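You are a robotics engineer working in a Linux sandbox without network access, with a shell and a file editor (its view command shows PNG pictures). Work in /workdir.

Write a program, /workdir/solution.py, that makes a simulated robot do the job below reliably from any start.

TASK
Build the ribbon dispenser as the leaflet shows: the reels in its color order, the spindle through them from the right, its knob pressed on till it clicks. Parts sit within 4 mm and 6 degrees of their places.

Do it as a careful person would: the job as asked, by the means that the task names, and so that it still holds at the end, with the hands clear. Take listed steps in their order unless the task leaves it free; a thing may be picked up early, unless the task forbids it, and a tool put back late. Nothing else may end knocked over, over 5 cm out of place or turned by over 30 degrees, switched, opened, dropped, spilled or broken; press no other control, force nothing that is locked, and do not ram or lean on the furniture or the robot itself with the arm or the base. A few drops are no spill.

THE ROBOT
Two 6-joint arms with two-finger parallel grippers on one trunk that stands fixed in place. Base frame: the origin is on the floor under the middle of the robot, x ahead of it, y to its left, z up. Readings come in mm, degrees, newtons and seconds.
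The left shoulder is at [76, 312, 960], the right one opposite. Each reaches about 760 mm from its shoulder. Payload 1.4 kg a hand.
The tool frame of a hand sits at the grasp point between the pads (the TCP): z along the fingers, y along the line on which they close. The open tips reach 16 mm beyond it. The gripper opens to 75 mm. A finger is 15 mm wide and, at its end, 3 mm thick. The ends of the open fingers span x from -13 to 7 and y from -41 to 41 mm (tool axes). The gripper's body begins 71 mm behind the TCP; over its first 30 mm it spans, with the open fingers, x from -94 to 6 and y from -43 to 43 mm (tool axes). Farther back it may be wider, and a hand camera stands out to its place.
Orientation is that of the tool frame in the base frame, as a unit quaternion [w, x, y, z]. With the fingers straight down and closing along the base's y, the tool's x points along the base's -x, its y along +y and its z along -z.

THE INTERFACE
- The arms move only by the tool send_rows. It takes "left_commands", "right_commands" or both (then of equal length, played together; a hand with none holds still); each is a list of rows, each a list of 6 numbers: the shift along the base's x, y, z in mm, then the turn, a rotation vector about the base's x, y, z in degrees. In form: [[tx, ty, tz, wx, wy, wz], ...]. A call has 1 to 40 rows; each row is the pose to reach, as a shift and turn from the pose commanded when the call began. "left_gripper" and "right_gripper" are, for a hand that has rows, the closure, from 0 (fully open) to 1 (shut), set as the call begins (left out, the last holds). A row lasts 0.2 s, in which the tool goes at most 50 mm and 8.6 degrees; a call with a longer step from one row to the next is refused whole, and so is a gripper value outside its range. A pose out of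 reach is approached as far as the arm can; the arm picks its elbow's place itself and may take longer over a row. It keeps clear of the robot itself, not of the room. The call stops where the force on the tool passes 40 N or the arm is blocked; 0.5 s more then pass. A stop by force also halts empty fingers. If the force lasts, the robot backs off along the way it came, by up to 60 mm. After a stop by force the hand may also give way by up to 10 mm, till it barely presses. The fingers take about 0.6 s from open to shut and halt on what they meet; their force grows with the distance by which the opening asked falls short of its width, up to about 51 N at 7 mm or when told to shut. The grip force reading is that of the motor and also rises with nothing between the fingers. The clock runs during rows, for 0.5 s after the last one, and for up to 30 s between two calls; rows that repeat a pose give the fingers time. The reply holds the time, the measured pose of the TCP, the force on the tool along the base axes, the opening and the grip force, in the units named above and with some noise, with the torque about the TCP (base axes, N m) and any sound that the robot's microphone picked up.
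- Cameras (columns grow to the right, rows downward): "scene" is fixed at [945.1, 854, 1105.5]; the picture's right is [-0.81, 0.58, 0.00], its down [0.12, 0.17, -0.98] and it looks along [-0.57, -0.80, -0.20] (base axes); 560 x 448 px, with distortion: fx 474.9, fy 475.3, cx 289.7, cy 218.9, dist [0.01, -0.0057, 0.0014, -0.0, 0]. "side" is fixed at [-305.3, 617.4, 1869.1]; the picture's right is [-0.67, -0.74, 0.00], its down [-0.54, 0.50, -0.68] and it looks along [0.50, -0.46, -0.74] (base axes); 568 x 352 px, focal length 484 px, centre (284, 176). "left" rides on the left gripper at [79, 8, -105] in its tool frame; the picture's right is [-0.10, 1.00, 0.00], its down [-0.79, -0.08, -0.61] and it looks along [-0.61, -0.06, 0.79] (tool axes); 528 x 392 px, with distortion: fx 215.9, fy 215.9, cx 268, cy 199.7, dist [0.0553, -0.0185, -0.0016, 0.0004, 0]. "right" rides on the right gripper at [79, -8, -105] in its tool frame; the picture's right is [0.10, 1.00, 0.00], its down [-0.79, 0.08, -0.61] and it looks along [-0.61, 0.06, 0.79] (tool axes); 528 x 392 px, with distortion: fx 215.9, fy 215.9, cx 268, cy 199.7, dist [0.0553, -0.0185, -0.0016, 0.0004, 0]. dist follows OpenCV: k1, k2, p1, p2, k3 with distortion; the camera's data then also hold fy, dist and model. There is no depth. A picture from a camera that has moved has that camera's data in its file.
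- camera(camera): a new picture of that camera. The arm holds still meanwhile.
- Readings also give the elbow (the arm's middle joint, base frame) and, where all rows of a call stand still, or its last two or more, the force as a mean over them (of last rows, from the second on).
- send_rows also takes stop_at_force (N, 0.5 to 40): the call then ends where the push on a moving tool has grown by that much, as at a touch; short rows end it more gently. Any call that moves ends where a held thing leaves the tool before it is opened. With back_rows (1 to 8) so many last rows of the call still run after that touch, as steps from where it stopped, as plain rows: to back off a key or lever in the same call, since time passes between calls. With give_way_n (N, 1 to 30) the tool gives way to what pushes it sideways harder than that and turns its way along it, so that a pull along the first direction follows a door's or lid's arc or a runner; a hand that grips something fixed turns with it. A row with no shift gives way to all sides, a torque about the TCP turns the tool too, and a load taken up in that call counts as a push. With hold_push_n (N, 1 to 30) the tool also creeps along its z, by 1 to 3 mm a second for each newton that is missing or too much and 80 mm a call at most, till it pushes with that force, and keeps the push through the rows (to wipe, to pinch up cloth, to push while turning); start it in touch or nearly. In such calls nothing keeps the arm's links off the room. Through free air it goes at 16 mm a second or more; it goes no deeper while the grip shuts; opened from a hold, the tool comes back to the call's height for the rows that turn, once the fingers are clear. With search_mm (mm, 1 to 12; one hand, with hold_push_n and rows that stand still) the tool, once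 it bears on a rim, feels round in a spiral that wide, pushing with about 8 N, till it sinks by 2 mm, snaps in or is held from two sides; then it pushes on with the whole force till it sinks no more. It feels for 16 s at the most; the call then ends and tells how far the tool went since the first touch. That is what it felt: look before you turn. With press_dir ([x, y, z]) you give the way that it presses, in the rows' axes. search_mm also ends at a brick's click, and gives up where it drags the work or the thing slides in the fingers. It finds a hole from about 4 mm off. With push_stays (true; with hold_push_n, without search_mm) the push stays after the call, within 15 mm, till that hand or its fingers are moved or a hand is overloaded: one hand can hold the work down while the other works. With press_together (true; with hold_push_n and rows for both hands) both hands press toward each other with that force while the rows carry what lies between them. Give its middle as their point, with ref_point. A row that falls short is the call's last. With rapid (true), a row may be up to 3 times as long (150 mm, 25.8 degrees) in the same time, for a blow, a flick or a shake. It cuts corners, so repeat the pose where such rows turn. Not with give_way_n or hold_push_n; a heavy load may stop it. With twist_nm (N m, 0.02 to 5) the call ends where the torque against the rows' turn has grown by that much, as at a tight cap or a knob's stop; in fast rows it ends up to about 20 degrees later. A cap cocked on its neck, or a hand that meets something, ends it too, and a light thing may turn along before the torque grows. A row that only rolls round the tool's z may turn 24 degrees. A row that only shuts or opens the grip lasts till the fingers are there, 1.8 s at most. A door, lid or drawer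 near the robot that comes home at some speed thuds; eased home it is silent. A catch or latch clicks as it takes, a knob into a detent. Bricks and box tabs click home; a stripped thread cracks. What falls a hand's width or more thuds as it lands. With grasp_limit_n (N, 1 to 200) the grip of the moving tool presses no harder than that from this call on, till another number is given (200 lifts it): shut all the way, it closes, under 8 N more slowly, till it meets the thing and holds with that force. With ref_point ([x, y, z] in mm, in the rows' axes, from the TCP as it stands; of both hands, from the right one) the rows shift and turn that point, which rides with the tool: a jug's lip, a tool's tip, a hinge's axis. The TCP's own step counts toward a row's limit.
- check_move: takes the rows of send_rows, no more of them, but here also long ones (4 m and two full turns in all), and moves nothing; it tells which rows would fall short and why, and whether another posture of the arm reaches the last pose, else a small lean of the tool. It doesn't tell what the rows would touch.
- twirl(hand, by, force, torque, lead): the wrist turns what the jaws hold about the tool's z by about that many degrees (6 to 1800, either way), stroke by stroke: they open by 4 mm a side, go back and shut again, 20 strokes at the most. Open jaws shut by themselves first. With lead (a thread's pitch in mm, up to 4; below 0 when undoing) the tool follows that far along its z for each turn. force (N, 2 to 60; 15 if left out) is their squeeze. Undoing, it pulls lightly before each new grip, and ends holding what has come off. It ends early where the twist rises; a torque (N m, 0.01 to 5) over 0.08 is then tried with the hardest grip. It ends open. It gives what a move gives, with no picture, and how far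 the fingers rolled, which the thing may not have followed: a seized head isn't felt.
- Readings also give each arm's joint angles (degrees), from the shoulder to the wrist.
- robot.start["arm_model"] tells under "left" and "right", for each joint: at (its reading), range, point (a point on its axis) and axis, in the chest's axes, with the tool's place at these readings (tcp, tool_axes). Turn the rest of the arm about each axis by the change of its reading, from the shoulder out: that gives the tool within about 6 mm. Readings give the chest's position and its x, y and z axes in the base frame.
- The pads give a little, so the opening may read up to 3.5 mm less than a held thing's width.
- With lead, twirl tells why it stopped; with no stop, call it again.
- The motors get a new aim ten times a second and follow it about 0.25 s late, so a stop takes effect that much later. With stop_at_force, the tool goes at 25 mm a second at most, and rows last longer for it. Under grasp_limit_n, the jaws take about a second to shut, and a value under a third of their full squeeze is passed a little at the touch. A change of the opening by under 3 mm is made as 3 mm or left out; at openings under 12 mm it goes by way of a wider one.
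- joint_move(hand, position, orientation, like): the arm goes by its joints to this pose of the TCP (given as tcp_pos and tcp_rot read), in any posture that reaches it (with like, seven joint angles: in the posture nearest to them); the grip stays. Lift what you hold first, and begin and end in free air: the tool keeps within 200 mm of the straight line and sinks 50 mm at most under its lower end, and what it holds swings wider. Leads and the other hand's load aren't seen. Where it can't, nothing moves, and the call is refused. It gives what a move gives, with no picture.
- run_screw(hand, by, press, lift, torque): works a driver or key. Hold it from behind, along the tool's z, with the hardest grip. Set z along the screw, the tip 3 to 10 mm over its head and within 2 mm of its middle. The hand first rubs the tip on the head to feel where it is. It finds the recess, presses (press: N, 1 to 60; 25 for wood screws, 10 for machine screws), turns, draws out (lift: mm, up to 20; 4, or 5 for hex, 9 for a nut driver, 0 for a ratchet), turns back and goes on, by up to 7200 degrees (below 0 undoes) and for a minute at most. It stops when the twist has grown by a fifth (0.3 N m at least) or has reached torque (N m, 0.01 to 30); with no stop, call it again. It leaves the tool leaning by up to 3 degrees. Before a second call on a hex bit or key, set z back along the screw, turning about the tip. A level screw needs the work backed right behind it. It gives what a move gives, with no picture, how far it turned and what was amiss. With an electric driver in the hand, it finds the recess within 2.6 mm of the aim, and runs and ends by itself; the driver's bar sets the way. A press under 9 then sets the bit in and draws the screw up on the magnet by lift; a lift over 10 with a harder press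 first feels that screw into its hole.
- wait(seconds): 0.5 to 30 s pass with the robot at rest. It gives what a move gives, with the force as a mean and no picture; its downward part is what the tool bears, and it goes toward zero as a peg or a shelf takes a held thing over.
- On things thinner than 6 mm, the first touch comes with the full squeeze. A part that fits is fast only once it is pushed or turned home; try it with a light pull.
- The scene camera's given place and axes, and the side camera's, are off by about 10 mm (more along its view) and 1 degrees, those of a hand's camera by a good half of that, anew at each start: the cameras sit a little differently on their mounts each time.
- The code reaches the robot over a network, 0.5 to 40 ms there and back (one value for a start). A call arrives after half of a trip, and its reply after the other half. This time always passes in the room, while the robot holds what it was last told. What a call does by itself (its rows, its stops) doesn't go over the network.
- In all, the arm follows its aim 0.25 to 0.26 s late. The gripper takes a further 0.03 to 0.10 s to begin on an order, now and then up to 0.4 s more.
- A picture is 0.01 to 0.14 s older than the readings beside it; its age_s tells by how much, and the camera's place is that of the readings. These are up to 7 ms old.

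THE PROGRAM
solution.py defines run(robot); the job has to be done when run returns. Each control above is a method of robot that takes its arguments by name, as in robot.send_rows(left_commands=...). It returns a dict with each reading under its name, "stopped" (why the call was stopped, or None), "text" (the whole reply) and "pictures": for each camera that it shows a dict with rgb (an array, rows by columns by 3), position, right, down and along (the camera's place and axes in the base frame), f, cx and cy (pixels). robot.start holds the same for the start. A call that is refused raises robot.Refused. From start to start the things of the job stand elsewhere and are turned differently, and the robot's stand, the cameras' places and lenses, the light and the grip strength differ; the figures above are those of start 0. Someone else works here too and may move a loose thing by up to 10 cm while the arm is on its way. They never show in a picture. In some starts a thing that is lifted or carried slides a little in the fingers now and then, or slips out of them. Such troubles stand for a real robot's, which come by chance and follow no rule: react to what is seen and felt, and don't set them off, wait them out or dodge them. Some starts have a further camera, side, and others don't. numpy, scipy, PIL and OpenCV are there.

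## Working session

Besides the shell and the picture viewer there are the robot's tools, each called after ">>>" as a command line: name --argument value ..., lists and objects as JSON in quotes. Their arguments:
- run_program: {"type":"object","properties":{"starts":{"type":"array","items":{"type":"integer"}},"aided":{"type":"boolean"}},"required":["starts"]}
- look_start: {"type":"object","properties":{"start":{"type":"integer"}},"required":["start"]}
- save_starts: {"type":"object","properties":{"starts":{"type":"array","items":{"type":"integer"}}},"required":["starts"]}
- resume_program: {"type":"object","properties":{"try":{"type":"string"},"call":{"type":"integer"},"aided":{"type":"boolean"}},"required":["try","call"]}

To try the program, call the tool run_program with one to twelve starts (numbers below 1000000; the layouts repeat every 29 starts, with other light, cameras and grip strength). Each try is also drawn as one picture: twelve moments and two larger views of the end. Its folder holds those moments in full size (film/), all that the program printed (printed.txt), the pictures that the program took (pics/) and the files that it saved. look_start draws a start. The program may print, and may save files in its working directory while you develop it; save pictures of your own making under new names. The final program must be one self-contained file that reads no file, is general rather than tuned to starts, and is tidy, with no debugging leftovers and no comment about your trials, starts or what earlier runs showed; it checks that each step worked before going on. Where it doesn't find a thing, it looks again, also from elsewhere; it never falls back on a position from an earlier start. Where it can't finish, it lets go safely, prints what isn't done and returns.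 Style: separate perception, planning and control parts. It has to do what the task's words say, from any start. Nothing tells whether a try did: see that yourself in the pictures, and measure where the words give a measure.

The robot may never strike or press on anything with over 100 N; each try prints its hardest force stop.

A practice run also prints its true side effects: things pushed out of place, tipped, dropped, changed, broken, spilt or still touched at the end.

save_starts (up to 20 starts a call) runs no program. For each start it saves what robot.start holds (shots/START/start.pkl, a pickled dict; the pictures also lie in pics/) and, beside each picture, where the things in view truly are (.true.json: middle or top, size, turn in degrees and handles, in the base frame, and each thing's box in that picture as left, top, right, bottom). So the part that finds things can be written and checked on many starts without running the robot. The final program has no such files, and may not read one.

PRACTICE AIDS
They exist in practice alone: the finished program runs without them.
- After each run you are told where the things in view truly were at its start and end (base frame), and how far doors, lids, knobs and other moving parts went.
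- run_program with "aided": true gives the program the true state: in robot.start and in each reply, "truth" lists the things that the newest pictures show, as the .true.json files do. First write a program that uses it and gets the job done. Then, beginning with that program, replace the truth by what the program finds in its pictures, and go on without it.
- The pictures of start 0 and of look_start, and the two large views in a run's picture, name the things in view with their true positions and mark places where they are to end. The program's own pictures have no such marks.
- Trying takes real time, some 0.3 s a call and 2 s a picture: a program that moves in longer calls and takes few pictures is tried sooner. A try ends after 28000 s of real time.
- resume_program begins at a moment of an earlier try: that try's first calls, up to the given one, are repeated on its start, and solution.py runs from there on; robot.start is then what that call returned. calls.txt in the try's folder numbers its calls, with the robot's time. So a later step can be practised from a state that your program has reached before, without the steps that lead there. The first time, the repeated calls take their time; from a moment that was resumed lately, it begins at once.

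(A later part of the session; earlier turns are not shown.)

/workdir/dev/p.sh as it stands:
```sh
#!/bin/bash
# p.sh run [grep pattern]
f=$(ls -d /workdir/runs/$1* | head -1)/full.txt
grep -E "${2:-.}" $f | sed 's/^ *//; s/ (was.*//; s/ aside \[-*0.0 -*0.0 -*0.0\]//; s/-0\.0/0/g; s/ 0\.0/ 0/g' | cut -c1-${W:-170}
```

>>> run_program --starts '[8,9,13,17,23,24,6,18]' --aided true

```text
start 8: the program ran to its end; ended at 3191 s after 1317 calls; force stops 0; side effects: none; picture: runs/034_start8/film.png
truly, at the start (base frame, mm): dispenser base middle [610.0, -91.0, 771.0], turned -90.0 degrees; end post middle [659.0, 110.0, 799.0], turned -90.0 degrees; end post middle [658.0, 190.0, 799.0], turned -90.0 degrees; ribbon reel middle [535.0, -290.0, 760.0], turned -133.0 degrees; ribbon reel middle [475.0, 256.0, 760.0], turned 52.0 degrees; ribbon reel middle [500.0, -479.0, 760.0], turned 177.0 degrees; ribbon reel middle [439.0, 111.0, 760.0], turned -124.0 degrees; ribbon reel middle [563.0, 159.0, 760.0], turned -122.0 degrees; reel spindle middle [465.0, -97.0, 765.0], turned -180.0 degrees; top rail middle [723.0, -242.0, 755.0], turned -83.0 degrees; spindle knob middle [455.0, -343.0, 759.0], turned -135.0 degrees
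truly, at the end (base frame, mm): dispenser base middle [610.0, -91.0, 771.0], turned -90.0 degrees; end post middle [611.0, -172.0, 805.0], turned -90.0 degrees; end post middle [609.0, -9.0, 805.0], turned -90.0 degrees; ribbon reel middle [610.0, -34.0, 802.0], turned -180.0 degrees; ribbon reel middle [610.0, -62.0, 802.0], turned -180.0 degrees; ribbon reel middle [610.0, -90.0, 802.0], turned -180.0 degrees; ribbon reel middle [610.0, -118.0, 802.0], turned -180.0 degrees; ribbon reel middle [610.0, -147.0, 802.0], turned -180.0 degrees; reel spindle middle [610.0, -95.0, 802.0], turned -179.0 degrees; top rail middle [695.0, -246.0, 755.0], turned -73.0 degrees; spindle knob middle [609.0, 8.0, 802.0], turned 0.0 degrees
top rail: the top rail comes no nearer its seat
top rail: the top rail comes no nearer its seat
top rail: the top rail comes no nearer its seat
top rail: the top rail comes no nearer its seat
top rail: the top rail comes no nearer its seat
top rail: the top rail comes no nearer its seat
GIVEUP the top rail is not fitted
calls 1317 pictures 273 real 1629
seated: ['rig', 'lef', 'red', 'yel', 'blu', 'pin', 'gre', 'spi', 'kno']

start 9: the program ran to its end; ended at 1101 s after 550 calls; force stops 0; side effects: none; picture: runs/034_start9/film.png
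truly, at the start (base frame, mm): dispenser base middle [555.0, -140.0, 771.0], turned -90.0 degrees; end post middle [605.0, 60.0, 799.0], turned -90.0 degrees; end post middle [605.0, 140.0, 799.0], turned -90.0 degrees; ribbon reel middle [546.0, -335.0, 760.0], turned 2.0 degrees; ribbon reel middle [472.0, 229.0, 760.0], turned -142.0 degrees; ribbon reel middle [563.0, -462.0, 760.0], turned -5.0 degrees; ribbon reel middle [378.0, 45.0, 760.0], turned -135.0 degrees; ribbon reel middle [510.0, 110.0, 760.0], turned -122.0 degrees; reel spindle middle [409.0, -145.0, 765.0], turned -180.0 degrees; top rail middle [691.0, -482.0, 753.0], turned -107.0 degrees; spindle knob middle [406.0, -425.0, 759.0], turned 161.0 degrees
truly, at the end (base frame, mm): dispenser base middle [555.0, -140.0, 771.0], turned -90.0 degrees; end post middle [555.0, -222.0, 805.0], turned -89.0 degrees; end post middle [555.0, -58.0, 805.0], turned -90.0 degrees; ribbon reel middle [555.0, -84.0, 802.0], turned -180.0 degrees; ribbon reel middle [555.0, -111.0, 802.0], turned 0.0 degrees; ribbon reel middle [555.0, -139.0, 802.0], turned -180.0 degrees; ribbon reel middle [555.0, -167.0, 802.0], turned 0.0 degrees; ribbon reel middle [555.0, -196.0, 802.0], turned 0.0 degrees; reel spindle middle [555.0, -144.0, 802.0], turned -180.0 degrees; top rail middle [556.0, -140.0, 849.0], turned -90.0 degrees; spindle knob middle [555.0, -41.0, 802.0], turned -180.0 degrees; ribbon dispenser board middle [515.0, -140.0, 752.0], turned -90.0 degrees
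spindle: the spindle is not seen in its seat
calls 550 pictures 134 real 736
seated: ['rig', 'lef', 'red', 'yel', 'blu', 'pin', 'gre', 'spi', 'kno', 'top']

start 13: the program ran to its end; ended at 1393 s after 766 calls; force stops 0; side effects: none; picture: runs/034_start13/film.png
truly, at the start (base frame, mm): dispenser base middle [605.0, -40.0, 771.0], turned -90.0 degrees; end post middle [655.0, 160.0, 799.0], turned -90.0 degrees; end post middle [655.0, 240.0, 799.0], turned -90.0 degrees; ribbon reel middle [565.0, -260.0, 760.0], turned 90.0 degrees; ribbon reel middle [501.0, 351.0, 760.0], turned 30.0 degrees; ribbon reel middle [523.0, -400.0, 760.0], turned 162.0 degrees; ribbon reel middle [475.0, 160.0, 760.0], turned -159.0 degrees; ribbon reel middle [578.0, 196.0, 760.0], turned 72.0 degrees; reel spindle middle [459.0, -46.0, 765.0], turned -180.0 degrees; top rail middle [640.0, -302.0, 760.0], turned 82.0 degrees; spindle knob middle [496.0, -276.0, 759.0], turned 60.0 degrees
truly, at the end (base frame, mm): dispenser base middle [606.0, -40.0, 771.0], turned -90.0 degrees; end post middle [606.0, -122.0, 805.0], turned -90.0 degrees; end post middle [606.0, 42.0, 805.0], turned -90.0 degrees; ribbon reel middle [605.0, 16.0, 802.0], turned -180.0 degrees; ribbon reel middle [605.0, -12.0, 802.0], turned 0.0 degrees; ribbon reel middle [605.0, -40.0, 802.0], turned -180.0 degrees; ribbon reel middle [606.0, -68.0, 802.0], turned -180.0 degrees; ribbon reel middle [606.0, -97.0, 802.0], turned -180.0 degrees; reel spindle middle [606.0, -44.0, 802.0], turned 180.0 degrees; top rail middle [606.0, -41.0, 849.0], turned 90.0 degrees; spindle knob middle [606.0, 58.0, 802.0], turned 180.0 degrees; ribbon dispenser board middle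 [565.0, -40.0, 752.0], turned -90.0 degrees; ribbon dispenser leaflet middle [884.0, -11.0, 873.0], turned -77.0 degrees
knob: the knob does not find its way in
   [619] stops so far: 1 | stopped in row 4 (right hand): the arm was blocked; the commanded pose is now the measured one
knob: a move ended early (stopped in row 4 (right hand): the arm was blocked; the commanded pose is now the measured one)
   [655] stops so far: 2 | stopped in row 4 (right hand): the arm was blocked; the commanded pose is now the measured one
knob: a move ended early (stopped in row 4 (right hand): the arm was blocked; the commanded pose is now the measured one)
while withdrawing: no clear way is found for the left arm
calls 766 pictures 168 real 964
seated: ['rig', 'lef', 'red', 'yel', 'blu', 'pin', 'gre', 'spi', 'kno', 'top']

start 17: the program ran to its end; ended at 1206 s after 638 calls; force stops 0; side effects: none; picture: runs/034_start17/film.png
truly, at the start (base frame, mm): dispenser base middle [555.0, -90.0, 771.0], turned -90.0 degrees; end post middle [605.0, 110.0, 799.0], turned -90.0 degrees; end post middle [605.0, 190.0, 799.0], turned -90.0 degrees; ribbon reel middle [540.0, -264.0, 760.0], turned 176.0 degrees; ribbon reel middle [444.0, 255.0, 760.0], turned -8.0 degrees; ribbon reel middle [545.0, -422.0, 760.0], turned -158.0 degrees; ribbon reel middle [379.0, 107.0, 760.0], turned 99.0 degrees; ribbon reel middle [510.0, 160.0, 760.0], turned -122.0 degrees; reel spindle middle [409.0, -95.0, 765.0], turned -180.0 degrees; top rail middle [637.0, -418.0, 763.0], turned -80.0 degrees; spindle knob middle [426.0, -306.0, 759.0], turned -134.0 degrees
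truly, at the end (base frame, mm): dispenser base middle [555.0, -90.0, 771.0], turned -90.0 degrees; end post middle [555.0, -172.0, 805.0], turned -90.0 degrees; end post middle [555.0, -8.0, 805.0], turned -90.0 degrees; ribbon reel middle [555.0, -33.0, 802.0], turned -180.0 degrees; ribbon reel middle [555.0, -62.0, 802.0], turned -2.0 degrees; ribbon reel middle [555.0, -89.0, 802.0], turned 0.0 degrees; ribbon reel middle [555.0, -117.0, 802.0], turned 0.0 degrees; ribbon reel middle [555.0, -146.0, 802.0], turned -180.0 degrees; reel spindle middle [555.0, -94.0, 802.0], turned -180.0 degrees; top rail middle [554.0, -90.0, 849.0], turned 90.0 degrees; spindle knob middle [555.0, 9.0, 802.0], turned 0.0 degrees
spindle: no picture shows whether the spindle goes in
spindle: no picture shows whether the spindle goes in
spindle: no picture shows whether the spindle goes in
spindle: no picture shows whether the spindle goes in
spindle: no picture shows whether the spindle goes in
spindle: no picture shows whether the spindle goes in
spindle: no picture shows whether the spindle goes in
calls 638 pictures 163 real 825
seated: ['rig', 'lef', 'red', 'yel', 'blu', 'pin', 'gre', 'spi', 'kno', 'top']

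start 23: the program ran to its end; ended at 1382 s after 652 calls; force stops 0; side effects: ribbon knob on the floor; picture: runs/034_start23/film.png
truly, at the start (base frame, mm): dispenser base middle [455.0, -40.0, 771.0], turned -90.0 degrees; end post middle [505.0, 160.0, 799.0], turned -90.0 degrees; end post middle [505.0, 240.0, 799.0], turned -90.0 degrees; ribbon reel middle [379.0, -237.0, 760.0], turned 55.0 degrees; ribbon reel middle [316.0, 323.0, 760.0], turned 25.0 degrees; ribbon reel middle [402.0, -379.0, 760.0], turned -33.0 degrees; ribbon reel middle [356.0, 116.0, 760.0], turned -118.0 degrees; ribbon reel middle [410.0, 210.0, 760.0], turned -122.0 degrees; reel spindle middle [309.0, -46.0, 765.0], turned -180.0 degrees; top rail middle [582.0, -363.0, 754.0], turned -41.0 degrees; spindle knob middle [233.0, -250.0, 751.0], turned -80.0 degrees; ribbon dispenser board middle [415.0, -40.0, 752.0], turned -90.0 degrees
truly, at the end (base frame, mm): dispenser base middle [455.0, -40.0, 771.0], turned -90.0 degrees; end post middle [455.0, -122.0, 805.0], turned -90.0 degrees; end post middle [455.0, 42.0, 805.0], turned -90.0 degrees; ribbon reel middle [455.0, 17.0, 802.0], turned 180.0 degrees; ribbon reel middle [455.0, -12.0, 802.0], turned 180.0 degrees; ribbon reel middle [455.0, -40.0, 802.0], turned 0.0 degrees; ribbon reel middle [455.0, -67.0, 802.0], turned 179.0 degrees; ribbon reel middle [455.0, -95.0, 803.0], turned 0.0 degrees; reel spindle middle [455.0, -44.0, 802.0], turned -180.0 degrees; top rail middle [582.0, -363.0, 754.0], turned -41.0 degrees; spindle knob middle [307.0, -257.0, 10.0], turned -55.0 degrees
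knob: the knob is not where it was
GIVEUP the knob is not found
calls 652 pictures 158 real 873
seated: ['rig', 'lef', 'red', 'yel', 'blu', 'pin', 'gre', 'spi']

start 24: the program ran to its end; ended at 960 s after 513 calls; force stops 0; side effects: none; picture: runs/034_start24/film.png
truly, at the start (base frame, mm): dispenser base middle [605.0, -140.0, 771.0], turned -90.0 degrees; end post middle [655.0, 60.0, 799.0], turned -90.0 degrees; end post middle [655.0, 140.0, 799.0], turned -90.0 degrees; ribbon reel middle [532.0, -311.0, 760.0], turned -162.0 degrees; ribbon reel middle [474.0, 225.0, 760.0], turned -46.0 degrees; ribbon reel middle [533.0, -512.0, 760.0], turned -130.0 degrees; ribbon reel middle [426.0, 61.0, 760.0], turned -100.0 degrees; ribbon reel middle [560.0, 110.0, 760.0], turned -122.0 degrees; reel spindle middle [459.0, -145.0, 765.0], turned -180.0 degrees; top rail middle [753.0, -483.0, 757.0], turned -12.0 degrees; spindle knob middle [437.0, -404.0, 759.0], turned 62.0 degrees
truly, at the end (base frame, mm): dispenser base middle [605.0, -140.0, 771.0], turned -90.0 degrees; end post middle [605.0, -222.0, 805.0], turned -90.0 degrees; end post middle [605.0, -58.0, 805.0], turned -90.0 degrees; ribbon reel middle [605.0, -83.0, 802.0], turned 0.0 degrees; ribbon reel middle [605.0, -111.0, 802.0], turned 0.0 degrees; ribbon reel middle [605.0, -139.0, 802.0], turned 0.0 degrees; ribbon reel middle [605.0, -167.0, 802.0], turned -180.0 degrees; ribbon reel middle [605.0, -196.0, 802.0], turned -180.0 degrees; reel spindle middle [504.0, -354.0, 757.0], turned -158.0 degrees; top rail middle [753.0, -483.0, 757.0], turned -12.0 degrees; spindle knob middle [437.0, -404.0, 759.0], turned 62.0 degrees
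spindle: no picture shows whether the spindle goes in
spindle: no picture shows whether the spindle goes in
spindle: no picture shows whether the spindle goes in
spindle: no picture shows whether the spindle goes in
spindle: no picture shows whether the spindle goes in
spindle: no picture shows whether the spindle goes in
GIVEUP the spindle is not fitted
calls 513 pictures 130 real 695
seated: ['rig', 'lef', 'red', 'yel', 'blu', 'pin', 'gre']

start 6: the program ran to its end; ended at 1081 s after 551 calls; force stops 0; side effects: none; picture: runs/034_start6/film.png
truly, at the start (base frame, mm): dispenser base middle [501.0, -133.0, 771.0], turned -90.0 degrees; end post middle [551.0, 67.0, 799.0], turned -90.0 degrees; end post middle [551.0, 147.0, 799.0], turned -90.0 degrees; ribbon reel middle [529.0, -317.0, 760.0], turned 47.0 degrees; ribbon reel middle [412.0, 205.0, 760.0], turned -108.0 degrees; ribbon reel middle [504.0, -511.0, 760.0], turned 65.0 degrees; ribbon reel middle [367.0, 31.0, 760.0], turned 28.0 degrees; ribbon reel middle [456.0, 117.0, 760.0], turned -122.0 degrees; reel spindle middle [355.0, -138.0, 765.0], turned 180.0 degrees; top rail middle [639.0, -478.0, 752.0], turned 105.0 degrees; spindle knob middle [376.0, -406.0, 759.0], turned -155.0 degrees; ribbon dispenser board middle [461.0, -133.0, 752.0], turned -90.0 degrees
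truly, at the end (base frame, mm): dispenser base middle [501.0, -132.0, 771.0], turned -90.0 degrees; end post middle [500.0, -214.0, 805.0], turned -90.0 degrees; end post middle [501.0, -50.0, 805.0], turned -90.0 degrees; ribbon reel middle [501.0, -76.0, 802.0], turned 0.0 degrees; ribbon reel middle [501.0, -104.0, 802.0], turned 180.0 degrees; ribbon reel middle [501.0, -132.0, 802.0], turned 180.0 degrees; ribbon reel middle [501.0, -160.0, 802.0], turned 0.0 degrees; ribbon reel middle [501.0, -188.0, 802.0], turned 180.0 degrees; reel spindle middle [500.0, -136.0, 802.0], turned 180.0 degrees; top rail middle [500.0, -133.0, 849.0], turned -90.0 degrees; spindle knob middle [501.0, -34.0, 802.0], turned 0.0 degrees; ribbon dispenser board middle [461.0, -133.0, 752.0], turned -90.0 degrees
spindle: the spindle is not seen in its seat
calls 551 pictures 135 real 746
seated: ['rig', 'lef', 'red', 'yel', 'blu', 'pin', 'gre', 'spi', 'kno', 'top']

start 18: the program ran to its end; ended at 1107 s after 554 calls; force stops 0; side effects: none; picture: runs/034_start18/film.png
truly, at the start (base frame, mm): dispenser base middle [555.0, -90.0, 771.0], turned -90.0 degrees; end post middle [605.0, 110.0, 799.0], turned -90.0 degrees; end post middle [605.0, 190.0, 799.0], turned -90.0 degrees; ribbon reel middle [478.0, -277.0, 760.0], turned -169.0 degrees; ribbon reel middle [455.0, 306.0, 760.0], turned 95.0 degrees; ribbon reel middle [455.0, -472.0, 760.0], turned 4.0 degrees; ribbon reel middle [367.0, 145.0, 760.0], turned 8.0 degrees; ribbon reel middle [508.0, 176.0, 760.0], turned 100.0 degrees; reel spindle middle [409.0, -95.0, 765.0], turned -180.0 degrees; top rail middle [673.0, -353.0, 755.0], turned 89.0 degrees; spindle knob middle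 [359.0, -302.0, 759.0], turned -31.0 degrees
truly, at the end (base frame, mm): dispenser base middle [555.0, -90.0, 771.0], turned -90.0 degrees; end post middle [555.0, -172.0, 805.0], turned -90.0 degrees; end post middle [555.0, -8.0, 805.0], turned -90.0 degrees; ribbon reel middle [555.0, -34.0, 802.0], turned -180.0 degrees; ribbon reel middle [555.0, -61.0, 802.0], turned 0.0 degrees; ribbon reel middle [555.0, -89.0, 802.0], turned 0.0 degrees; ribbon reel middle [555.0, -117.0, 802.0], turned 0.0 degrees; ribbon reel middle [555.0, -145.0, 802.0], turned -180.0 degrees; reel spindle middle [555.0, -93.0, 802.0], turned -180.0 degrees; top rail middle [555.0, -90.0, 849.0], turned -90.0 degrees; spindle knob middle [555.0, 9.0, 802.0], turned 0.0 degrees
spindle: the spindle is not seen in its seat
calls 554 pictures 140 real 745
seated: ['rig', 'lef', 'red', 'yel', 'blu', 'pin', 'gre', 'spi', 'kno', 'top']
```

```bash
cd /workdir; dev/p.sh 034_start23 | sed -n '/saved 7/,$p' | head -24; echo; dev/p.sh 034_start13 | sed -n '/saved 7/,/saved 8/p' | cut -c1-140
```

```text
== saved 7 call 419 t 759 real 591
[428] knob moved [1.6 0.7 2.0 -24.2 86.7 -5.4]
[432] knob moved [0.3 -2.1 0 0 0 -2.4]
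[434] heard: thud, thud, thud
[442] knob NOT SURE
[446] knob NOT SURE
[450] knob NOT SURE
[453] knob NOT SURE
[456] knob NOT SURE
[459] knob NOT SURE
[463] knob NOT SURE
[466] knob NOT SURE
[471] knob NOT SURE
[476] knob NOT SURE
[479] knob NOT SURE
[482] knob at [-196.9 61.1 1.0]
[492] knob moved [-20.0 246.3 2.0 -12.3 89.5 16.1]
[492] PLAN knob: left w24 yaw-163 tilt30 air to right w24 at [-67.3 78.8 139.0] cost 14.7  7.4s
[496] knob NOT SURE
[496] knob NOT SURE
knob: the knob is not where it was
[507] knob NOT SURE
[511] knob at [359.3 -264.7 3.0]
[516] look right NOT located 0 00

== saved 7 call 462 t 849 real 630
[471] knob moved [0.2 -0.4 0 0 0 159.6]
[471] PLAN knob: right w24 yaw-116 tilt15 mat to left w24 at [-60.0 0 10.0] cost 5.1  5.5s
[479] grasped, opening 22.1
[484] knob held moved [0.7 0 -0.5 -2.2 -2.6 0]
[489] PLAN knob: left w24 yaw-25 tilt45 direct cost 2.0  0.6s
[498] grasped, opening 22.8
[500] knob held moved [-2.9 2.3 2.3 2.0 4.7 0]
[506] measured tips [0.4 32.7 -0.4] turn [-0.3 0 -1.2] base [0.0 -0.1 0.2]
[514] grasped, opening 22.4
[518] aimed in 3, J1, hover 5.1 tips [0.1 11.0 -0.1] turn [0.6 0 0]
[519] measured tips [1.6 14.8 0.2] turn [0.1 0 -1.0] base [0.1 0.2 0.1]
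[519] aimed in 0, J1, hover 3.8 tips [0 11.0 0.2] turn [0.1 0 -1.0]
[520] line -> tips [1.9 9.5 -0.5] turn [0.3 0 0.8] F [1.2 1.7 0]
[521] line -> tips [-2.0 16.5 -0.6] turn [0 0 0.1] F [-3.7 0.4 0.4]
[523] aimed in 2, J1, hover 6.3 tips [-0.2 11.0 0] turn [1.2 0 -0.4]
[524] measured tips [2.9 19.1 0] turn [1.1 0 -0.9] base [0.0 -0.3 -0.1]
[525] aimed in 1, J1, hover 4.4 tips [-0.3 11.0 0.2] turn [1.0 0 -1.0]
[526] line -> tips [0.8 10.7 -0.5] turn [0.4 0 0.8] F [-0.2 1.4 0.1]
[527] line -> tips [1.5 17.0 0.8] turn [-0.1 0 0.5] F [-1.8 0.9 -0.4]
[528] aimed in 1, J1, hover 5.7 tips [0.1 11.0 0.5] turn [-0.1 0 1.2] aside [0.5 0 0.5]
[529] measured tips [2.6 16.6 0.9] turn [-0.6 0 1.1] base [-0.1 0 0]
[529] aimed in 0, J1, hover 5.6 tips [0.1 11.0 0.8] turn [-0.6 0 1.1] aside [0.5 0 0.5]
[530] line -> tips [3.1 10.3 -0.9] turn [0.3 0 1.3] F [-4.1 2.8 -0.5]
[531] line -> tips [0.4 16.5 0] turn [-0.2 0 0.1] F [2.7 0.2 -1.5]
[532] aimed in 1, J1, hover 5.3 tips [-1.4 11.0 -0.1] turn [-0.2 0 0.5] aside [-1.0 0 -0.1]
[533] measured tips [0.8 16.6 0] turn [-0.4 0 0.1] base [0.0 -0.1 0]
[534] aimed in 1, J1, hover 6.1 tips [-1.0 11.0 0] turn [-0.5 0 0.5] aside [-1.0 0 -0.1]
[535] line -> tips [2.2 10.3 -1.5] turn [0.2 0 1.1] F [-4.5 2.8 -0.2]
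[536] line -> tips [0.6 17.5 -1.0] turn [-0.1 0 0.3] F [-3.0 0.1 -1.3]
[538] aimed in 2, J1, hover 6.0 tips [0.8 11.0 -0.7] turn [0.0 0 1.1] aside [1.0 0 -0.8]
[539] measured tips [2.7 15.1 -0.5] turn [-0.2 0 1.0] base [0 0 -0.1]
[539] aimed in 0, J1, hover 4.1 tips [0.9 11.0 -0.5] turn [-0.2 0 1.0] aside [1.0 0 -0.8]
[540] line -> tips [2.0 8.7 -1.5] turn [0.1 0 1.1] F [-4.6 2.2 0.8]
[541] line -> tips [2.0 15.8 1.7] turn [-0.2 0 0] F [4.0 -0.3 -0.8]
[541] aimed in 0, J1, hover 4.8 tips [-0.1 11.0 1.6] turn [-0.2 0 0] aside [-0.3 0 1.4]
[542] measured tips [2.5 17.2 1.5] turn [-0.5 0 0] base [0.0 -0.1 0]
[542] aimed in 0, J1, hover 6.2 tips [-0.1 11.0 1.5] turn [-0.5 0 0] aside [-0.3 0 1.4]
[543] line -> tips [2.8 9.5 -1.5] turn [0.4 0 1.1] F [-4.0 2.1 0.6]
[544] line -> tips [-0.9 15.9 -2.1] turn [0.2 0 0.1] F [-0.6 -0.6 1.0]
[545] aimed in 1, J1, hover 5.5 tips [-1.2 11.0 -1.2] turn [-0.6 0 1.8] aside [-0.9 0 -1.4]
[546] measured tips [1.2 15.9 -0.7] turn [-1.1 0 2.1] base [0 0.1 0]
[548] aimed in 2, J1, hover 4.8 tips [-1.0 11.0 -1.2] turn [-0.8 0 1.8] aside [-0.9 0 -1.4]
[549] line -> tips [0.7 9.0 -2.1] turn [0.6 0 0.9] F [-4.6 1.0 -0.2]
[550] line -> tips [-0.9 15.9 -0.9] turn [0.2 0 0.1] F [0.7 0.5 -0.4]
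[551] aimed in 1, J1, hover 5.5 tips [1.6 11.0 0.7] turn [0.5 0 0.4] aside [1.7 0 0.5]
[552] measured tips [3.9 17.1 0.7] turn [0.4 0 0.4] base [0.1 0 0]
[552] aimed in 0, J1, hover 6.1 tips [1.3 11.0 0.7] turn [0.4 0 0.4] aside [1.7 0 0.5]
[553] line -> tips [2.8 8.9 -0.4] turn [0.5 0 0.9] F [-4.3 2.2 -0.1]
[554] line -> tips [-0.4 14.9 0.1] turn [0.1 0 0] F [0.1 0 -0.3]
[555] aimed in 1, J1, hover 5.2 tips [-1.3 11.0 0.8] turn [-0.5 0 0.8] aside [-1.7 0 0.9]
[556] measured tips [0.8 15.1 0.8] turn [-0.8 0 1.1] base [0 0 0]
[557] aimed in 1, J1, hover 4.4 tips [-1.5 11.0 0.9] turn [-0.6 0 0.7] aside [-1.7 0 0.9]
[558] line -> tips [-0.7 7.3 1.7] turn [-0.3 0 0.2] F [0.3 1.5 0.5]
[559] line -> tips [0.6 17.2 -1.7] turn [0 0 0.2] F [0.5 0.1 -0.9]
[562] aimed in 3, J1, hover 4.8 tips [0.6 11.0 -1.7] turn [-0.5 0 2.1] aside [0.7 0 -1.9]
[563] measured tips [2.4 14.9 -1.5] turn [-0.9 0 2.4] base [0 0.1 0]
[566] aimed in 3, J1, hover 4.6 tips [0.8 11.0 -1.8] turn [-0.6 0 2.2] aside [0.7 0 -1.9]
[567] line -> tips [0.7 7.5 -2.1] turn [0.4 0 0.4] F [-2.6 2.0 -0.2]
[568] line -> tips [-0.8 16.3 -1.3] turn [-0.1 0 0.2] F [-0.3 -0.4 -0.8]
knob: the knob does not find its way in
[574] PLAN knob: left w24 yaw-61 tilt42 direct cost 0.3  0.2s
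[580] measured tips [3.9 30.5 4.9] turn [0.2 0 0.6] base [0.0 -0.1 0]
[590] grasped, opening 22.4
[595] aimed in 4, J1, hover 5.8 tips [0 11.0 0.2] turn [-1.7 0 -0.4]
[596] measured tips [2.4 17.5 0.1] turn [-1.8 0 -0.9] base [-0.1 0 0]
[597] aimed in 1, J1, hover 5.8 tips [0.0 11.0 0.1] turn [-1.8 0 -0.9]
[598] line -> tips [2.9 7.7 -1.4] turn [0.5 0 0.4] F [9.7 1.9 0]
[599] line -> tips [2.9 14.2 0.3] turn [-0.3 0 -0.1] F [4.5 0.2 -0.3]
[600] aimed in 1, J1, hover 4.5 tips [0.3 11.0 0] turn [0.0 0 -1.0]
[601] measured tips [2.6 16.5 -0.1] turn [0.1 0 -0.9] base [0.1 0 0]
[601] aimed in 0, J1, hover 5.5 tips [0.3 11.0 -0.2] turn [0.1 0 -0.9]
[602] line -> tips [0.9 7.9 -0.5] turn [0.4 0 0.5] F [-0.1 1.6 -0.1]
[603] line -> tips [-0.4 15.2 0.3] turn [-0.2 0 -0.1] F [0.7 0 -0.1]
[606] aimed in 3, J1, hover 5.4 tips [0.5 11.0 0.4] turn [-0.3 0 1.6] aside [0.5 0 0.5]
[607] measured tips [3.0 16.3 0.7] turn [-0.4 0 1.6] base [0 0 0]
[607] aimed in 0, J1, hover 5.3 tips [0.7 11.0 0.6] turn [-0.4 0 1.6] aside [0.5 0 0.5]
[608] line -> tips [-0.9 8.2 -0.1] turn [0.4 0 0.4] F [-4.2 0.7 0.1]
[609] line -> tips [-0.4 16.1 1.7] turn [-0.2 0 -0.2] F [2.1 1.3 -0.7]
[610] aimed in 1, J1, hover 4.2 tips [-1.1 11.0 -0.2] turn [0.3 0 0.9] aside [-1.0 0 -0.1]
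[611] measured tips [0.0 14.1 -0.1] turn [0.4 0 0.6] base [0.0 0 0]
[611] aimed in 0, J1, hover 3.1 tips [-1.3 11.0 -0.2] turn [0.4 0 0.6] aside [-1.0 0 -0.1]
[612] line -> tips [-1.6 6.5 0.1] turn [0.2 0 0.6] F [1.3 0.9 0.5]
[619] stops so far: 1 | stopped in row 4 (right hand): the arm was blocked; the commanded pose is now the measured one
[620] stops so far: 1
[621] stops so far: 1
knob: a move ended early (stopped in row 4 (right hand): the arm was blocked; the commanded pose is now the measured one)
[622] stops so far: 1
[622] line -> tips [-0.9 27.2 1.3] turn [0.3 0 0.6] F [6.2 -0.8 -0.2]
[623] stops so far: 1
[624] stops so far: 1
[625] stops so far: 1
[626] stops so far: 1
[627] stops so far: 1
[627] PLAN knob: left w24 yaw-71 tilt38 direct cost 0.4  0.2s
[629] stops so far: 1
[631] stops so far: 1
[632] stops so far: 1
[634] measured tips [0.6 33.5 -1.2] turn [-0.3 0 0.3] base [0.1 0 0]
[635] stops so far: 1
[637] stops so far: 1
[638] spindle moved [-0.5 -1.9 -1.6 0.1 0 0]
[639] stops so far: 1
[641] stops so far: 1
[642] stops so far: 1
[642] grasped, opening 22.4
[643] stops so far: 1
[644] stops so far: 1
[645] stops so far: 1
[646] stops so far: 1
[646] aimed in 3, J1, hover 4.0 tips [-0.1 11.0 0] turn [1.3 0 -0.2]
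[647] measured tips [1.5 14.1 0.1] turn [1.4 0 -0.1] base [0 0 0]
[647] aimed in 0, J1, hover 3.1 tips [0.1 11.0 0.1] turn [1.4 0 -0.1]
[648] stops so far: 1
[648] line -> tips [1.6 6.9 0.6] turn [0.5 0 0.4] F [-6.7 1.5 0.2]
[649] stops so far: 1
[650] stops so far: 1
[651] stops so far: 1
[652] stops so far: 1
[653] stops so far: 1
[654] stops so far: 1
[655] stops so far: 2 | stopped in row 4 (right hand): the arm was blocked; the commanded pose is now the measured one
[656] stops so far: 2
[657] stops so far: 2
knob: a move ended early (stopped in row 4 (right hand): the arm was blocked; the commanded pose is now the measured one)
[658] stops so far: 2
[658] line -> tips [1.6 26.7 1.8] turn [0.6 0 0.5] F [0.1 0.1 -0.6]
[659] stops so far: 2
[660] stops so far: 2
[661] stops so far: 2
[662] stops so far: 2
[663] stops so far: 2
[663] PLAN knob: left w24 yaw-69 tilt38 direct cost 0.3  0.2s
[665] stops so far: 2
[667] stops so far: 2
[669] knob held moved [3.3 -0.4 -1.5 5.3 0 6.1]
[669] measured tips [4.8 31.6 0.1] turn [5.3 0 6.1] base [0.1 0 0.1]
[670] stops so far: 2
[672] stops so far: 2
[673] stops so far: 2
[675] stops so far: 2
[677] stops so far: 2
[678] stops so far: 2
[678] grasped, opening 22.4
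[679] stops so far: 2
[680] stops so far: 2
[681] stops so far: 2
[682] stops so far: 2
[682] aimed in 3, J1, hover 5.3 tips [-0.5 11.0 0.4] turn [0.4 0 -0.1]
[683] measured tips [1.8 16.6 0.5] turn [1.0 0 -0.9] base [-0.1 0 0]
[684] stops so far: 2
[685] stops so far: 2
[686] stops so far: 2
[686] aimed in 3, J1, hover 6.0 tips [-0.1 11.0 0.4] turn [1.3 0 -0.9]
[687] stops so far: 2
[687] line -> tips [1.2 3.1 0] turn [0.0 0 0.2] F [-1.1 0.9 -0.2]
[688] stops so far: 2
[689] stops so far: 2
[690] stops so far: 2
[691] stops so far: 2
[692] stops so far: 2
[693] heard: snap | stops so far: 2
[694] stops so far: 2
[695] stops so far: 2
[696] stops so far: 2
[697] stops so far: 2
[698] stops so far: 2
[699] stops so far: 2
[700] stops so far: 2
[702] SEATED knob tips [-0.3 -0.5 -0.2] turn [0 0 -0.3] base [0.3 -0.3 0]
== saved 8 call 702 t 1270 real 910
```

```bash
cd /workdir && ls && ls runs | tail -12 && wc -l src/*.py && cat dev/full.py dev/drive.py dev/build.py dev/p.sh dev/st.sh
```

```text
dev
pics
runs
shots
solution.py
src
start0
view
033_start24
033_start6
033_start8
033_start9
034_start13
034_start17
034_start18
034_start23
034_start24
034_start6
034_start8
034_start9
   110 src/a_geometry.py
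    76 src/b_kinematics.py
   139 src/c_shapes.py
   179 src/c_tkit.py
   236 src/d_picture.py
    86 src/e_fitting.py
   121 src/f_calibration.py
   250 src/g_search.py
    66 src/g_watch.py
   163 src/h_planning.py
   266 src/i_transfer.py
   223 src/m_control.py
    52 src/n_moving.py
    76 src/o_scouting.py
    99 src/p_handling.py
   142 src/q_seating.py
    97 src/r_building.py
  2381 total
import sys
sys.path.insert(0,'/workdir/dev')
from drive import *
@guarded
def run(robot):
    b=start(robot)
    try:
        b.scout.survey(); save(b,'survey')
        for k,part in enumerate(b.kit.parts): b.fit(part); save(b,str(k))
    except (GiveUp,Setback) as e: print('GIVEUP',e)
    b.withdraw()
"""Development harness: logs, pickles state, keeps pictures with overlays."""
import lib
from lib import *
from tru import board_of
import traceback,functools
LOG=[]; MOVES=[]
class Counting:
    def __init__(s,robot): s._r=robot; s.n=0; s.last=robot.start; s.truth=robot.start.get('truth'); s.texts=[]
    def __getattr__(s,k):
        v=getattr(s._r,k)
        if k in('start','Refused') or not callable(v): return v
        def f(**kw):
            s.n+=1; r=v(**kw)
            if 't' in r: s.last=r
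            if r.get('truth'): s.truth=r['truth']
            tx=r.get('text','')
            odd=[l for l in tx.split('\n') if l and not l.startswith(('t:','left_','right_','chest','Picture','picture','left joints allow','right joints allow'))]
            if odd and k!='camera' and tx!='every row is in reach': print('   [%d] %s'%(s.n,' | '.join(odd)[:260]))
            return r
        return f
def state(b):
    return dict(n=b.rig.robot.n,arms=[{k:v for k,v in vars(a).items() if k not in('rig','load')} for a in b.rig.arms],
        parts=[dict({k:v for k,v in vars(p).items() if k not in('kind','shape','holder','seat')},holder=p.holder.name if p.holder else None) for p in [b.kit.base]+b.kit.parts])
def save(b,name): pickle.dump(state(b),open(f'state_{name}.pkl','wb')); print('== saved',name,'call',b.rig.robot.n,'t %.0f'%b.rig.robot.last['t'],'real %.0f'%(time.time()-T0),flush=True)
def restore(b,path):
    s=pickle.load(open(path,'rb')) if isinstance(path,str) else path
    if hasattr(b.rig,'robot'): b.rig.robot.n=s['n']
    for a,d in zip(b.rig.arms,s['arms']): vars(a).update(d); a.load=None
    for p,d in zip([b.kit.base]+b.kit.parts,s['parts']):
        vars(p).update(d); p.holder={a.name:a for a in b.rig.arms}.get(d['holder'])
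        if p.holder: p.holder.load=p
def f1(v): return '['+' '.join('%.1f'%x for x in np.ravel(v))+']'
def wrap(cls,name,after=None,before=None):
    old=getattr(cls,name)
    @functools.wraps(old)
    def new(self,*a,**k):
        pre=before(self,*a,**k) if before else None
        r=old(self,*a,**k)
        if after: after(self,r,pre,*a,**k)
        return r
    setattr(cls,name,new)
def desc(T):
    z=T[:3,2]; return 'yaw%.0f tilt%.0f'%(np.degrees(np.arctan2(z[1],z[0])),np.degrees(np.arccos(np.clip(-z[2],-1,1))))
def rel(kit,part):
    home=part.kind.nearest(kit.home(part),part.pose); d=difference(part.pose,home); R=kit.base.lies[:3,:3].T
    return 'tips '+f1((apply(part.pose,part.kind.tips)-apply(home,part.kind.tips))@R.T)+' turn '+f1(R@d[3:])
T0=time.time()
def instrument(level=1):
    def looked(w,p,pre,arm):
        LOG.append(dict(n=w.rig.robot.n,arm=arm.name,pose=p.pose,located=p.located,fit=p.grid_fit,state=state(types.SimpleNamespace(rig=w.rig,kit=w.kit)) if 0 else None,
           tool=arm.tool(),opening=arm.opening,parts={q.name:q.pose for q in [w.kit.base]+w.kit.parts},K=p.K,dist=p.dist,rgb=p.rgb,read=p.read_pose,q=arm.q,way=arm.way,hands=[(SHAPE_ID.get(id(s)),T) for s,T in p.hands],spread=p.spread))
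        if level>1 or not p.located: print('   [%d] look %s %s'%(w.rig.robot.n,arm.name,'model off '+f1(difference(p.pose,pre)) if p.located else 'NOT located %d %.2f'%p.grid_fit))
    wrap(Watch,'look',looked,lambda w,arm:arm.model.camera(arm.q,arm.way))
    def upd(w,r,pre,part,pictures,*a,**k):
        if part.pose is not None:
            for e in LOG[-len(pictures):]: e['parts'][part.name]=part.pose
        d=difference(part.pose,pre) if pre is not None and part.pose is not None else None
        if r is Seen.HIDDEN: print('   [%d] %s hidden'%(w.rig.robot.n,part.name)); return
        r=r in(True,Seen.THERE)
        if level>1 or not r or d is None or norm(d)>2.5: print('   [%d] %s%s %s'%(w.rig.robot.n,part.name,' held' if part.holder else '','NOT SURE' if not r else 'moved '+f1(d) if d is not None else 'at '+f1(origin(part.pose))))
    for n in('follow','search'): wrap(Watch,n,upd,lambda w,part,*a,**k:part.pose)
    def planned(t,r,pre,*a):
        hold,ch,cost=r[:3]; print('[%d] PLAN %s: %s w%d %s'%(t.planner.rig.robot.n,t.part.name,hold.arm.name,hold.grasp.width,desc(t.part.pose@hold.grasp.tool)),'direct' if not ch else ('air' if ch[2] else 'mat')+' to %s w%d at %s'%(ch[0].arm.name,ch[0].grasp.width,f1(origin(ch[1]))),'cost %.1f  %.1fs'%(cost,time.time()-pre))
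    wrap(Transfer,"plan",planned,lambda t,*a:time.time())
    wrap(Seater,'measure',lambda s,r,pre,arms,*ps:print('   [%d] measured'%s.rig.robot.n,rel(s.kit,arms[0].load),'base',f1(difference(s.kit.base.lies,pre)[[0,1,5]])),lambda s,*a:s.kit.base.lies)
    def lined(arm,r,pre,path,free=True):
        if arm.load and not free and B and norm(origin(arm.load.pose)-origin(B[0].kit.home(arm.load)))<arm.load.kind.entry+30: print('   [%d] line ->'%arm.rig.robot.n,rel(B[0].kit,arm.load),'F',f1(arm.rig.robot.last[arm.name+'_contact_force']))
    wrap(Arm,'follow',lined)
    wrap(Arm,'follow',lambda a,r,pre,path,free=True:MOVES.append(dict(pre,name=a.name,n=a.rig.robot.n,path=np.array(path),end=a.q,free=free,load=bool(a.load))),lambda a,*x,**k:dict(start=a.q,way=a.way,lag=a.lag.copy()))
    def aimed_(s,r,pre,part,mouth,aside):
        arm=part.holder; w=s.kit.base.lies[:3,:3]@part.kind.way_in; sl=arm.stroke_for(apply(part.pose,part.kind.tips).mean(0),w)[1]; old=part.in_hand; h=s.kit.progress(part)[0]-mouth
        part.in_hand=inverse(arm.tool())@shifted(part.pose,sl*h); print('   [%d] aimed in %d, J%d, hover %.1f'%(s.rig.robot.n,s.rig.robot.n-pre,np.argmax(abs(r))+1,h),rel(s.kit,part),'aside',f1(aside)); part.in_hand=old
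    wrap(Seater,'aim',aimed_,lambda s,*a:s.rig.robot.n)
    wrap(Handler,'grasp',lambda h,r,pre,part,arm,g,**k:print('   [%d] grasped, opening %.1f'%(h.rig.robot.n,arm.opening)))
    def checked(s,r,pre,part,eyes,*a): print('[%d] SEATED %s'%(s.rig.robot.n,part.name),rel(s.kit,part),'base',f1(difference(s.kit.base.lies,pose([40,0,0]))[[0,1,5]]))
    wrap(Seater,'check',checked)
import types
B=[]
SHAPES=dict(f1=FINGERS[1],f2=FINGERS[-1],palm=PALM,cam=CAMERA_HOUSING,wrist=WRIST_LINK,fore=FOREARM_LINK); SHAPE_ID={id(v):k for k,v in SHAPES.items()}
def start(robot,resume=None,level=1):
    instrument(level); b=Builder(Counting(robot)); B.append(b)
    if resume: restore(b,resume)
    return b
def finish():
    pickle.dump(LOG,open('log.pkl','wb')); pickle.dump(MOVES,open('moves.pkl','wb')); print('calls',B[0].rig.robot.n,'pictures',len(LOG),'real %.0f'%(time.time()-T0))
def guarded(f):
    def run(robot):
        real=sys.stdout; sys.stdout=open('full.txt','w',buffering=1)
        try: f(robot)
        except Exception: print(''.join(traceback.format_exc().splitlines(True)[-5:]))
        finally:
            finish(); sys.stdout.close(); sys.stdout=real
            L=open('full.txt').read().splitlines(); import re
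            keep=[l for l in L if re.match(r'[a-zA-Z]',l) or 'stopped' in l]
            print('\n'.join(l[:140] for l in keep[-8:])); print('seated:',[p.name[:3] for p in B[0].kit.parts if p.seated])
    return run
"""Concatenates src/ into the self-contained program."""
import glob,sys
DOC='''"""Builds the ribbon dispenser: posts, reels, spindle, knob and top rail, in the leaflet's order.

The hand cameras find their own true place from the cutting mat's grid, which also teaches a model of
each arm's errors. Parts are found, and followed in the hand, by fitting their shapes to the pictures.
The file runs from geometry over perception and planning to control and the steps of the job.
"""
'''
parts=[open(f).read().strip('\n') for f in sorted(glob.glob('/workdir/src/*.py'))]
out=DOC+'\n'+'\n\n\n'.join(parts)+'\n'
open(sys.argv[1] if len(sys.argv)>1 else '/workdir/solution.py','w').write(out); print(len(out.splitlines()),'lines')
#!/bin/bash
# p.sh run [grep pattern]
f=$(ls -d /workdir/runs/$1* | head -1)/full.txt
grep -E "${2:-.}" $f | sed 's/^ *//; s/ (was.*//; s/ aside \[-*0.0 -*0.0 -*0.0\]//; s/-0\.0/0/g; s/ 0\.0/ 0/g' | cut -c1-${W:-170}
#!/bin/bash
# setbacks and oddities of a batch
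for d in /workdir/runs/$1_*; do echo "== $(basename $d)"; grep -E "^[a-zA-Z]|NOT|hidden|stopped|fall short|out of reach|heard" $d/full.txt | grep -v "heard: snap" | sed 's/^ *//; s/ would fall short.*(row [0-9]*:/ REFUSED/; s/; short by.*//' | cut -c1-${W:-110} | uniq -f1 | tr '\n' ';' | cut -c1-${M:-1500}; echo; done
```

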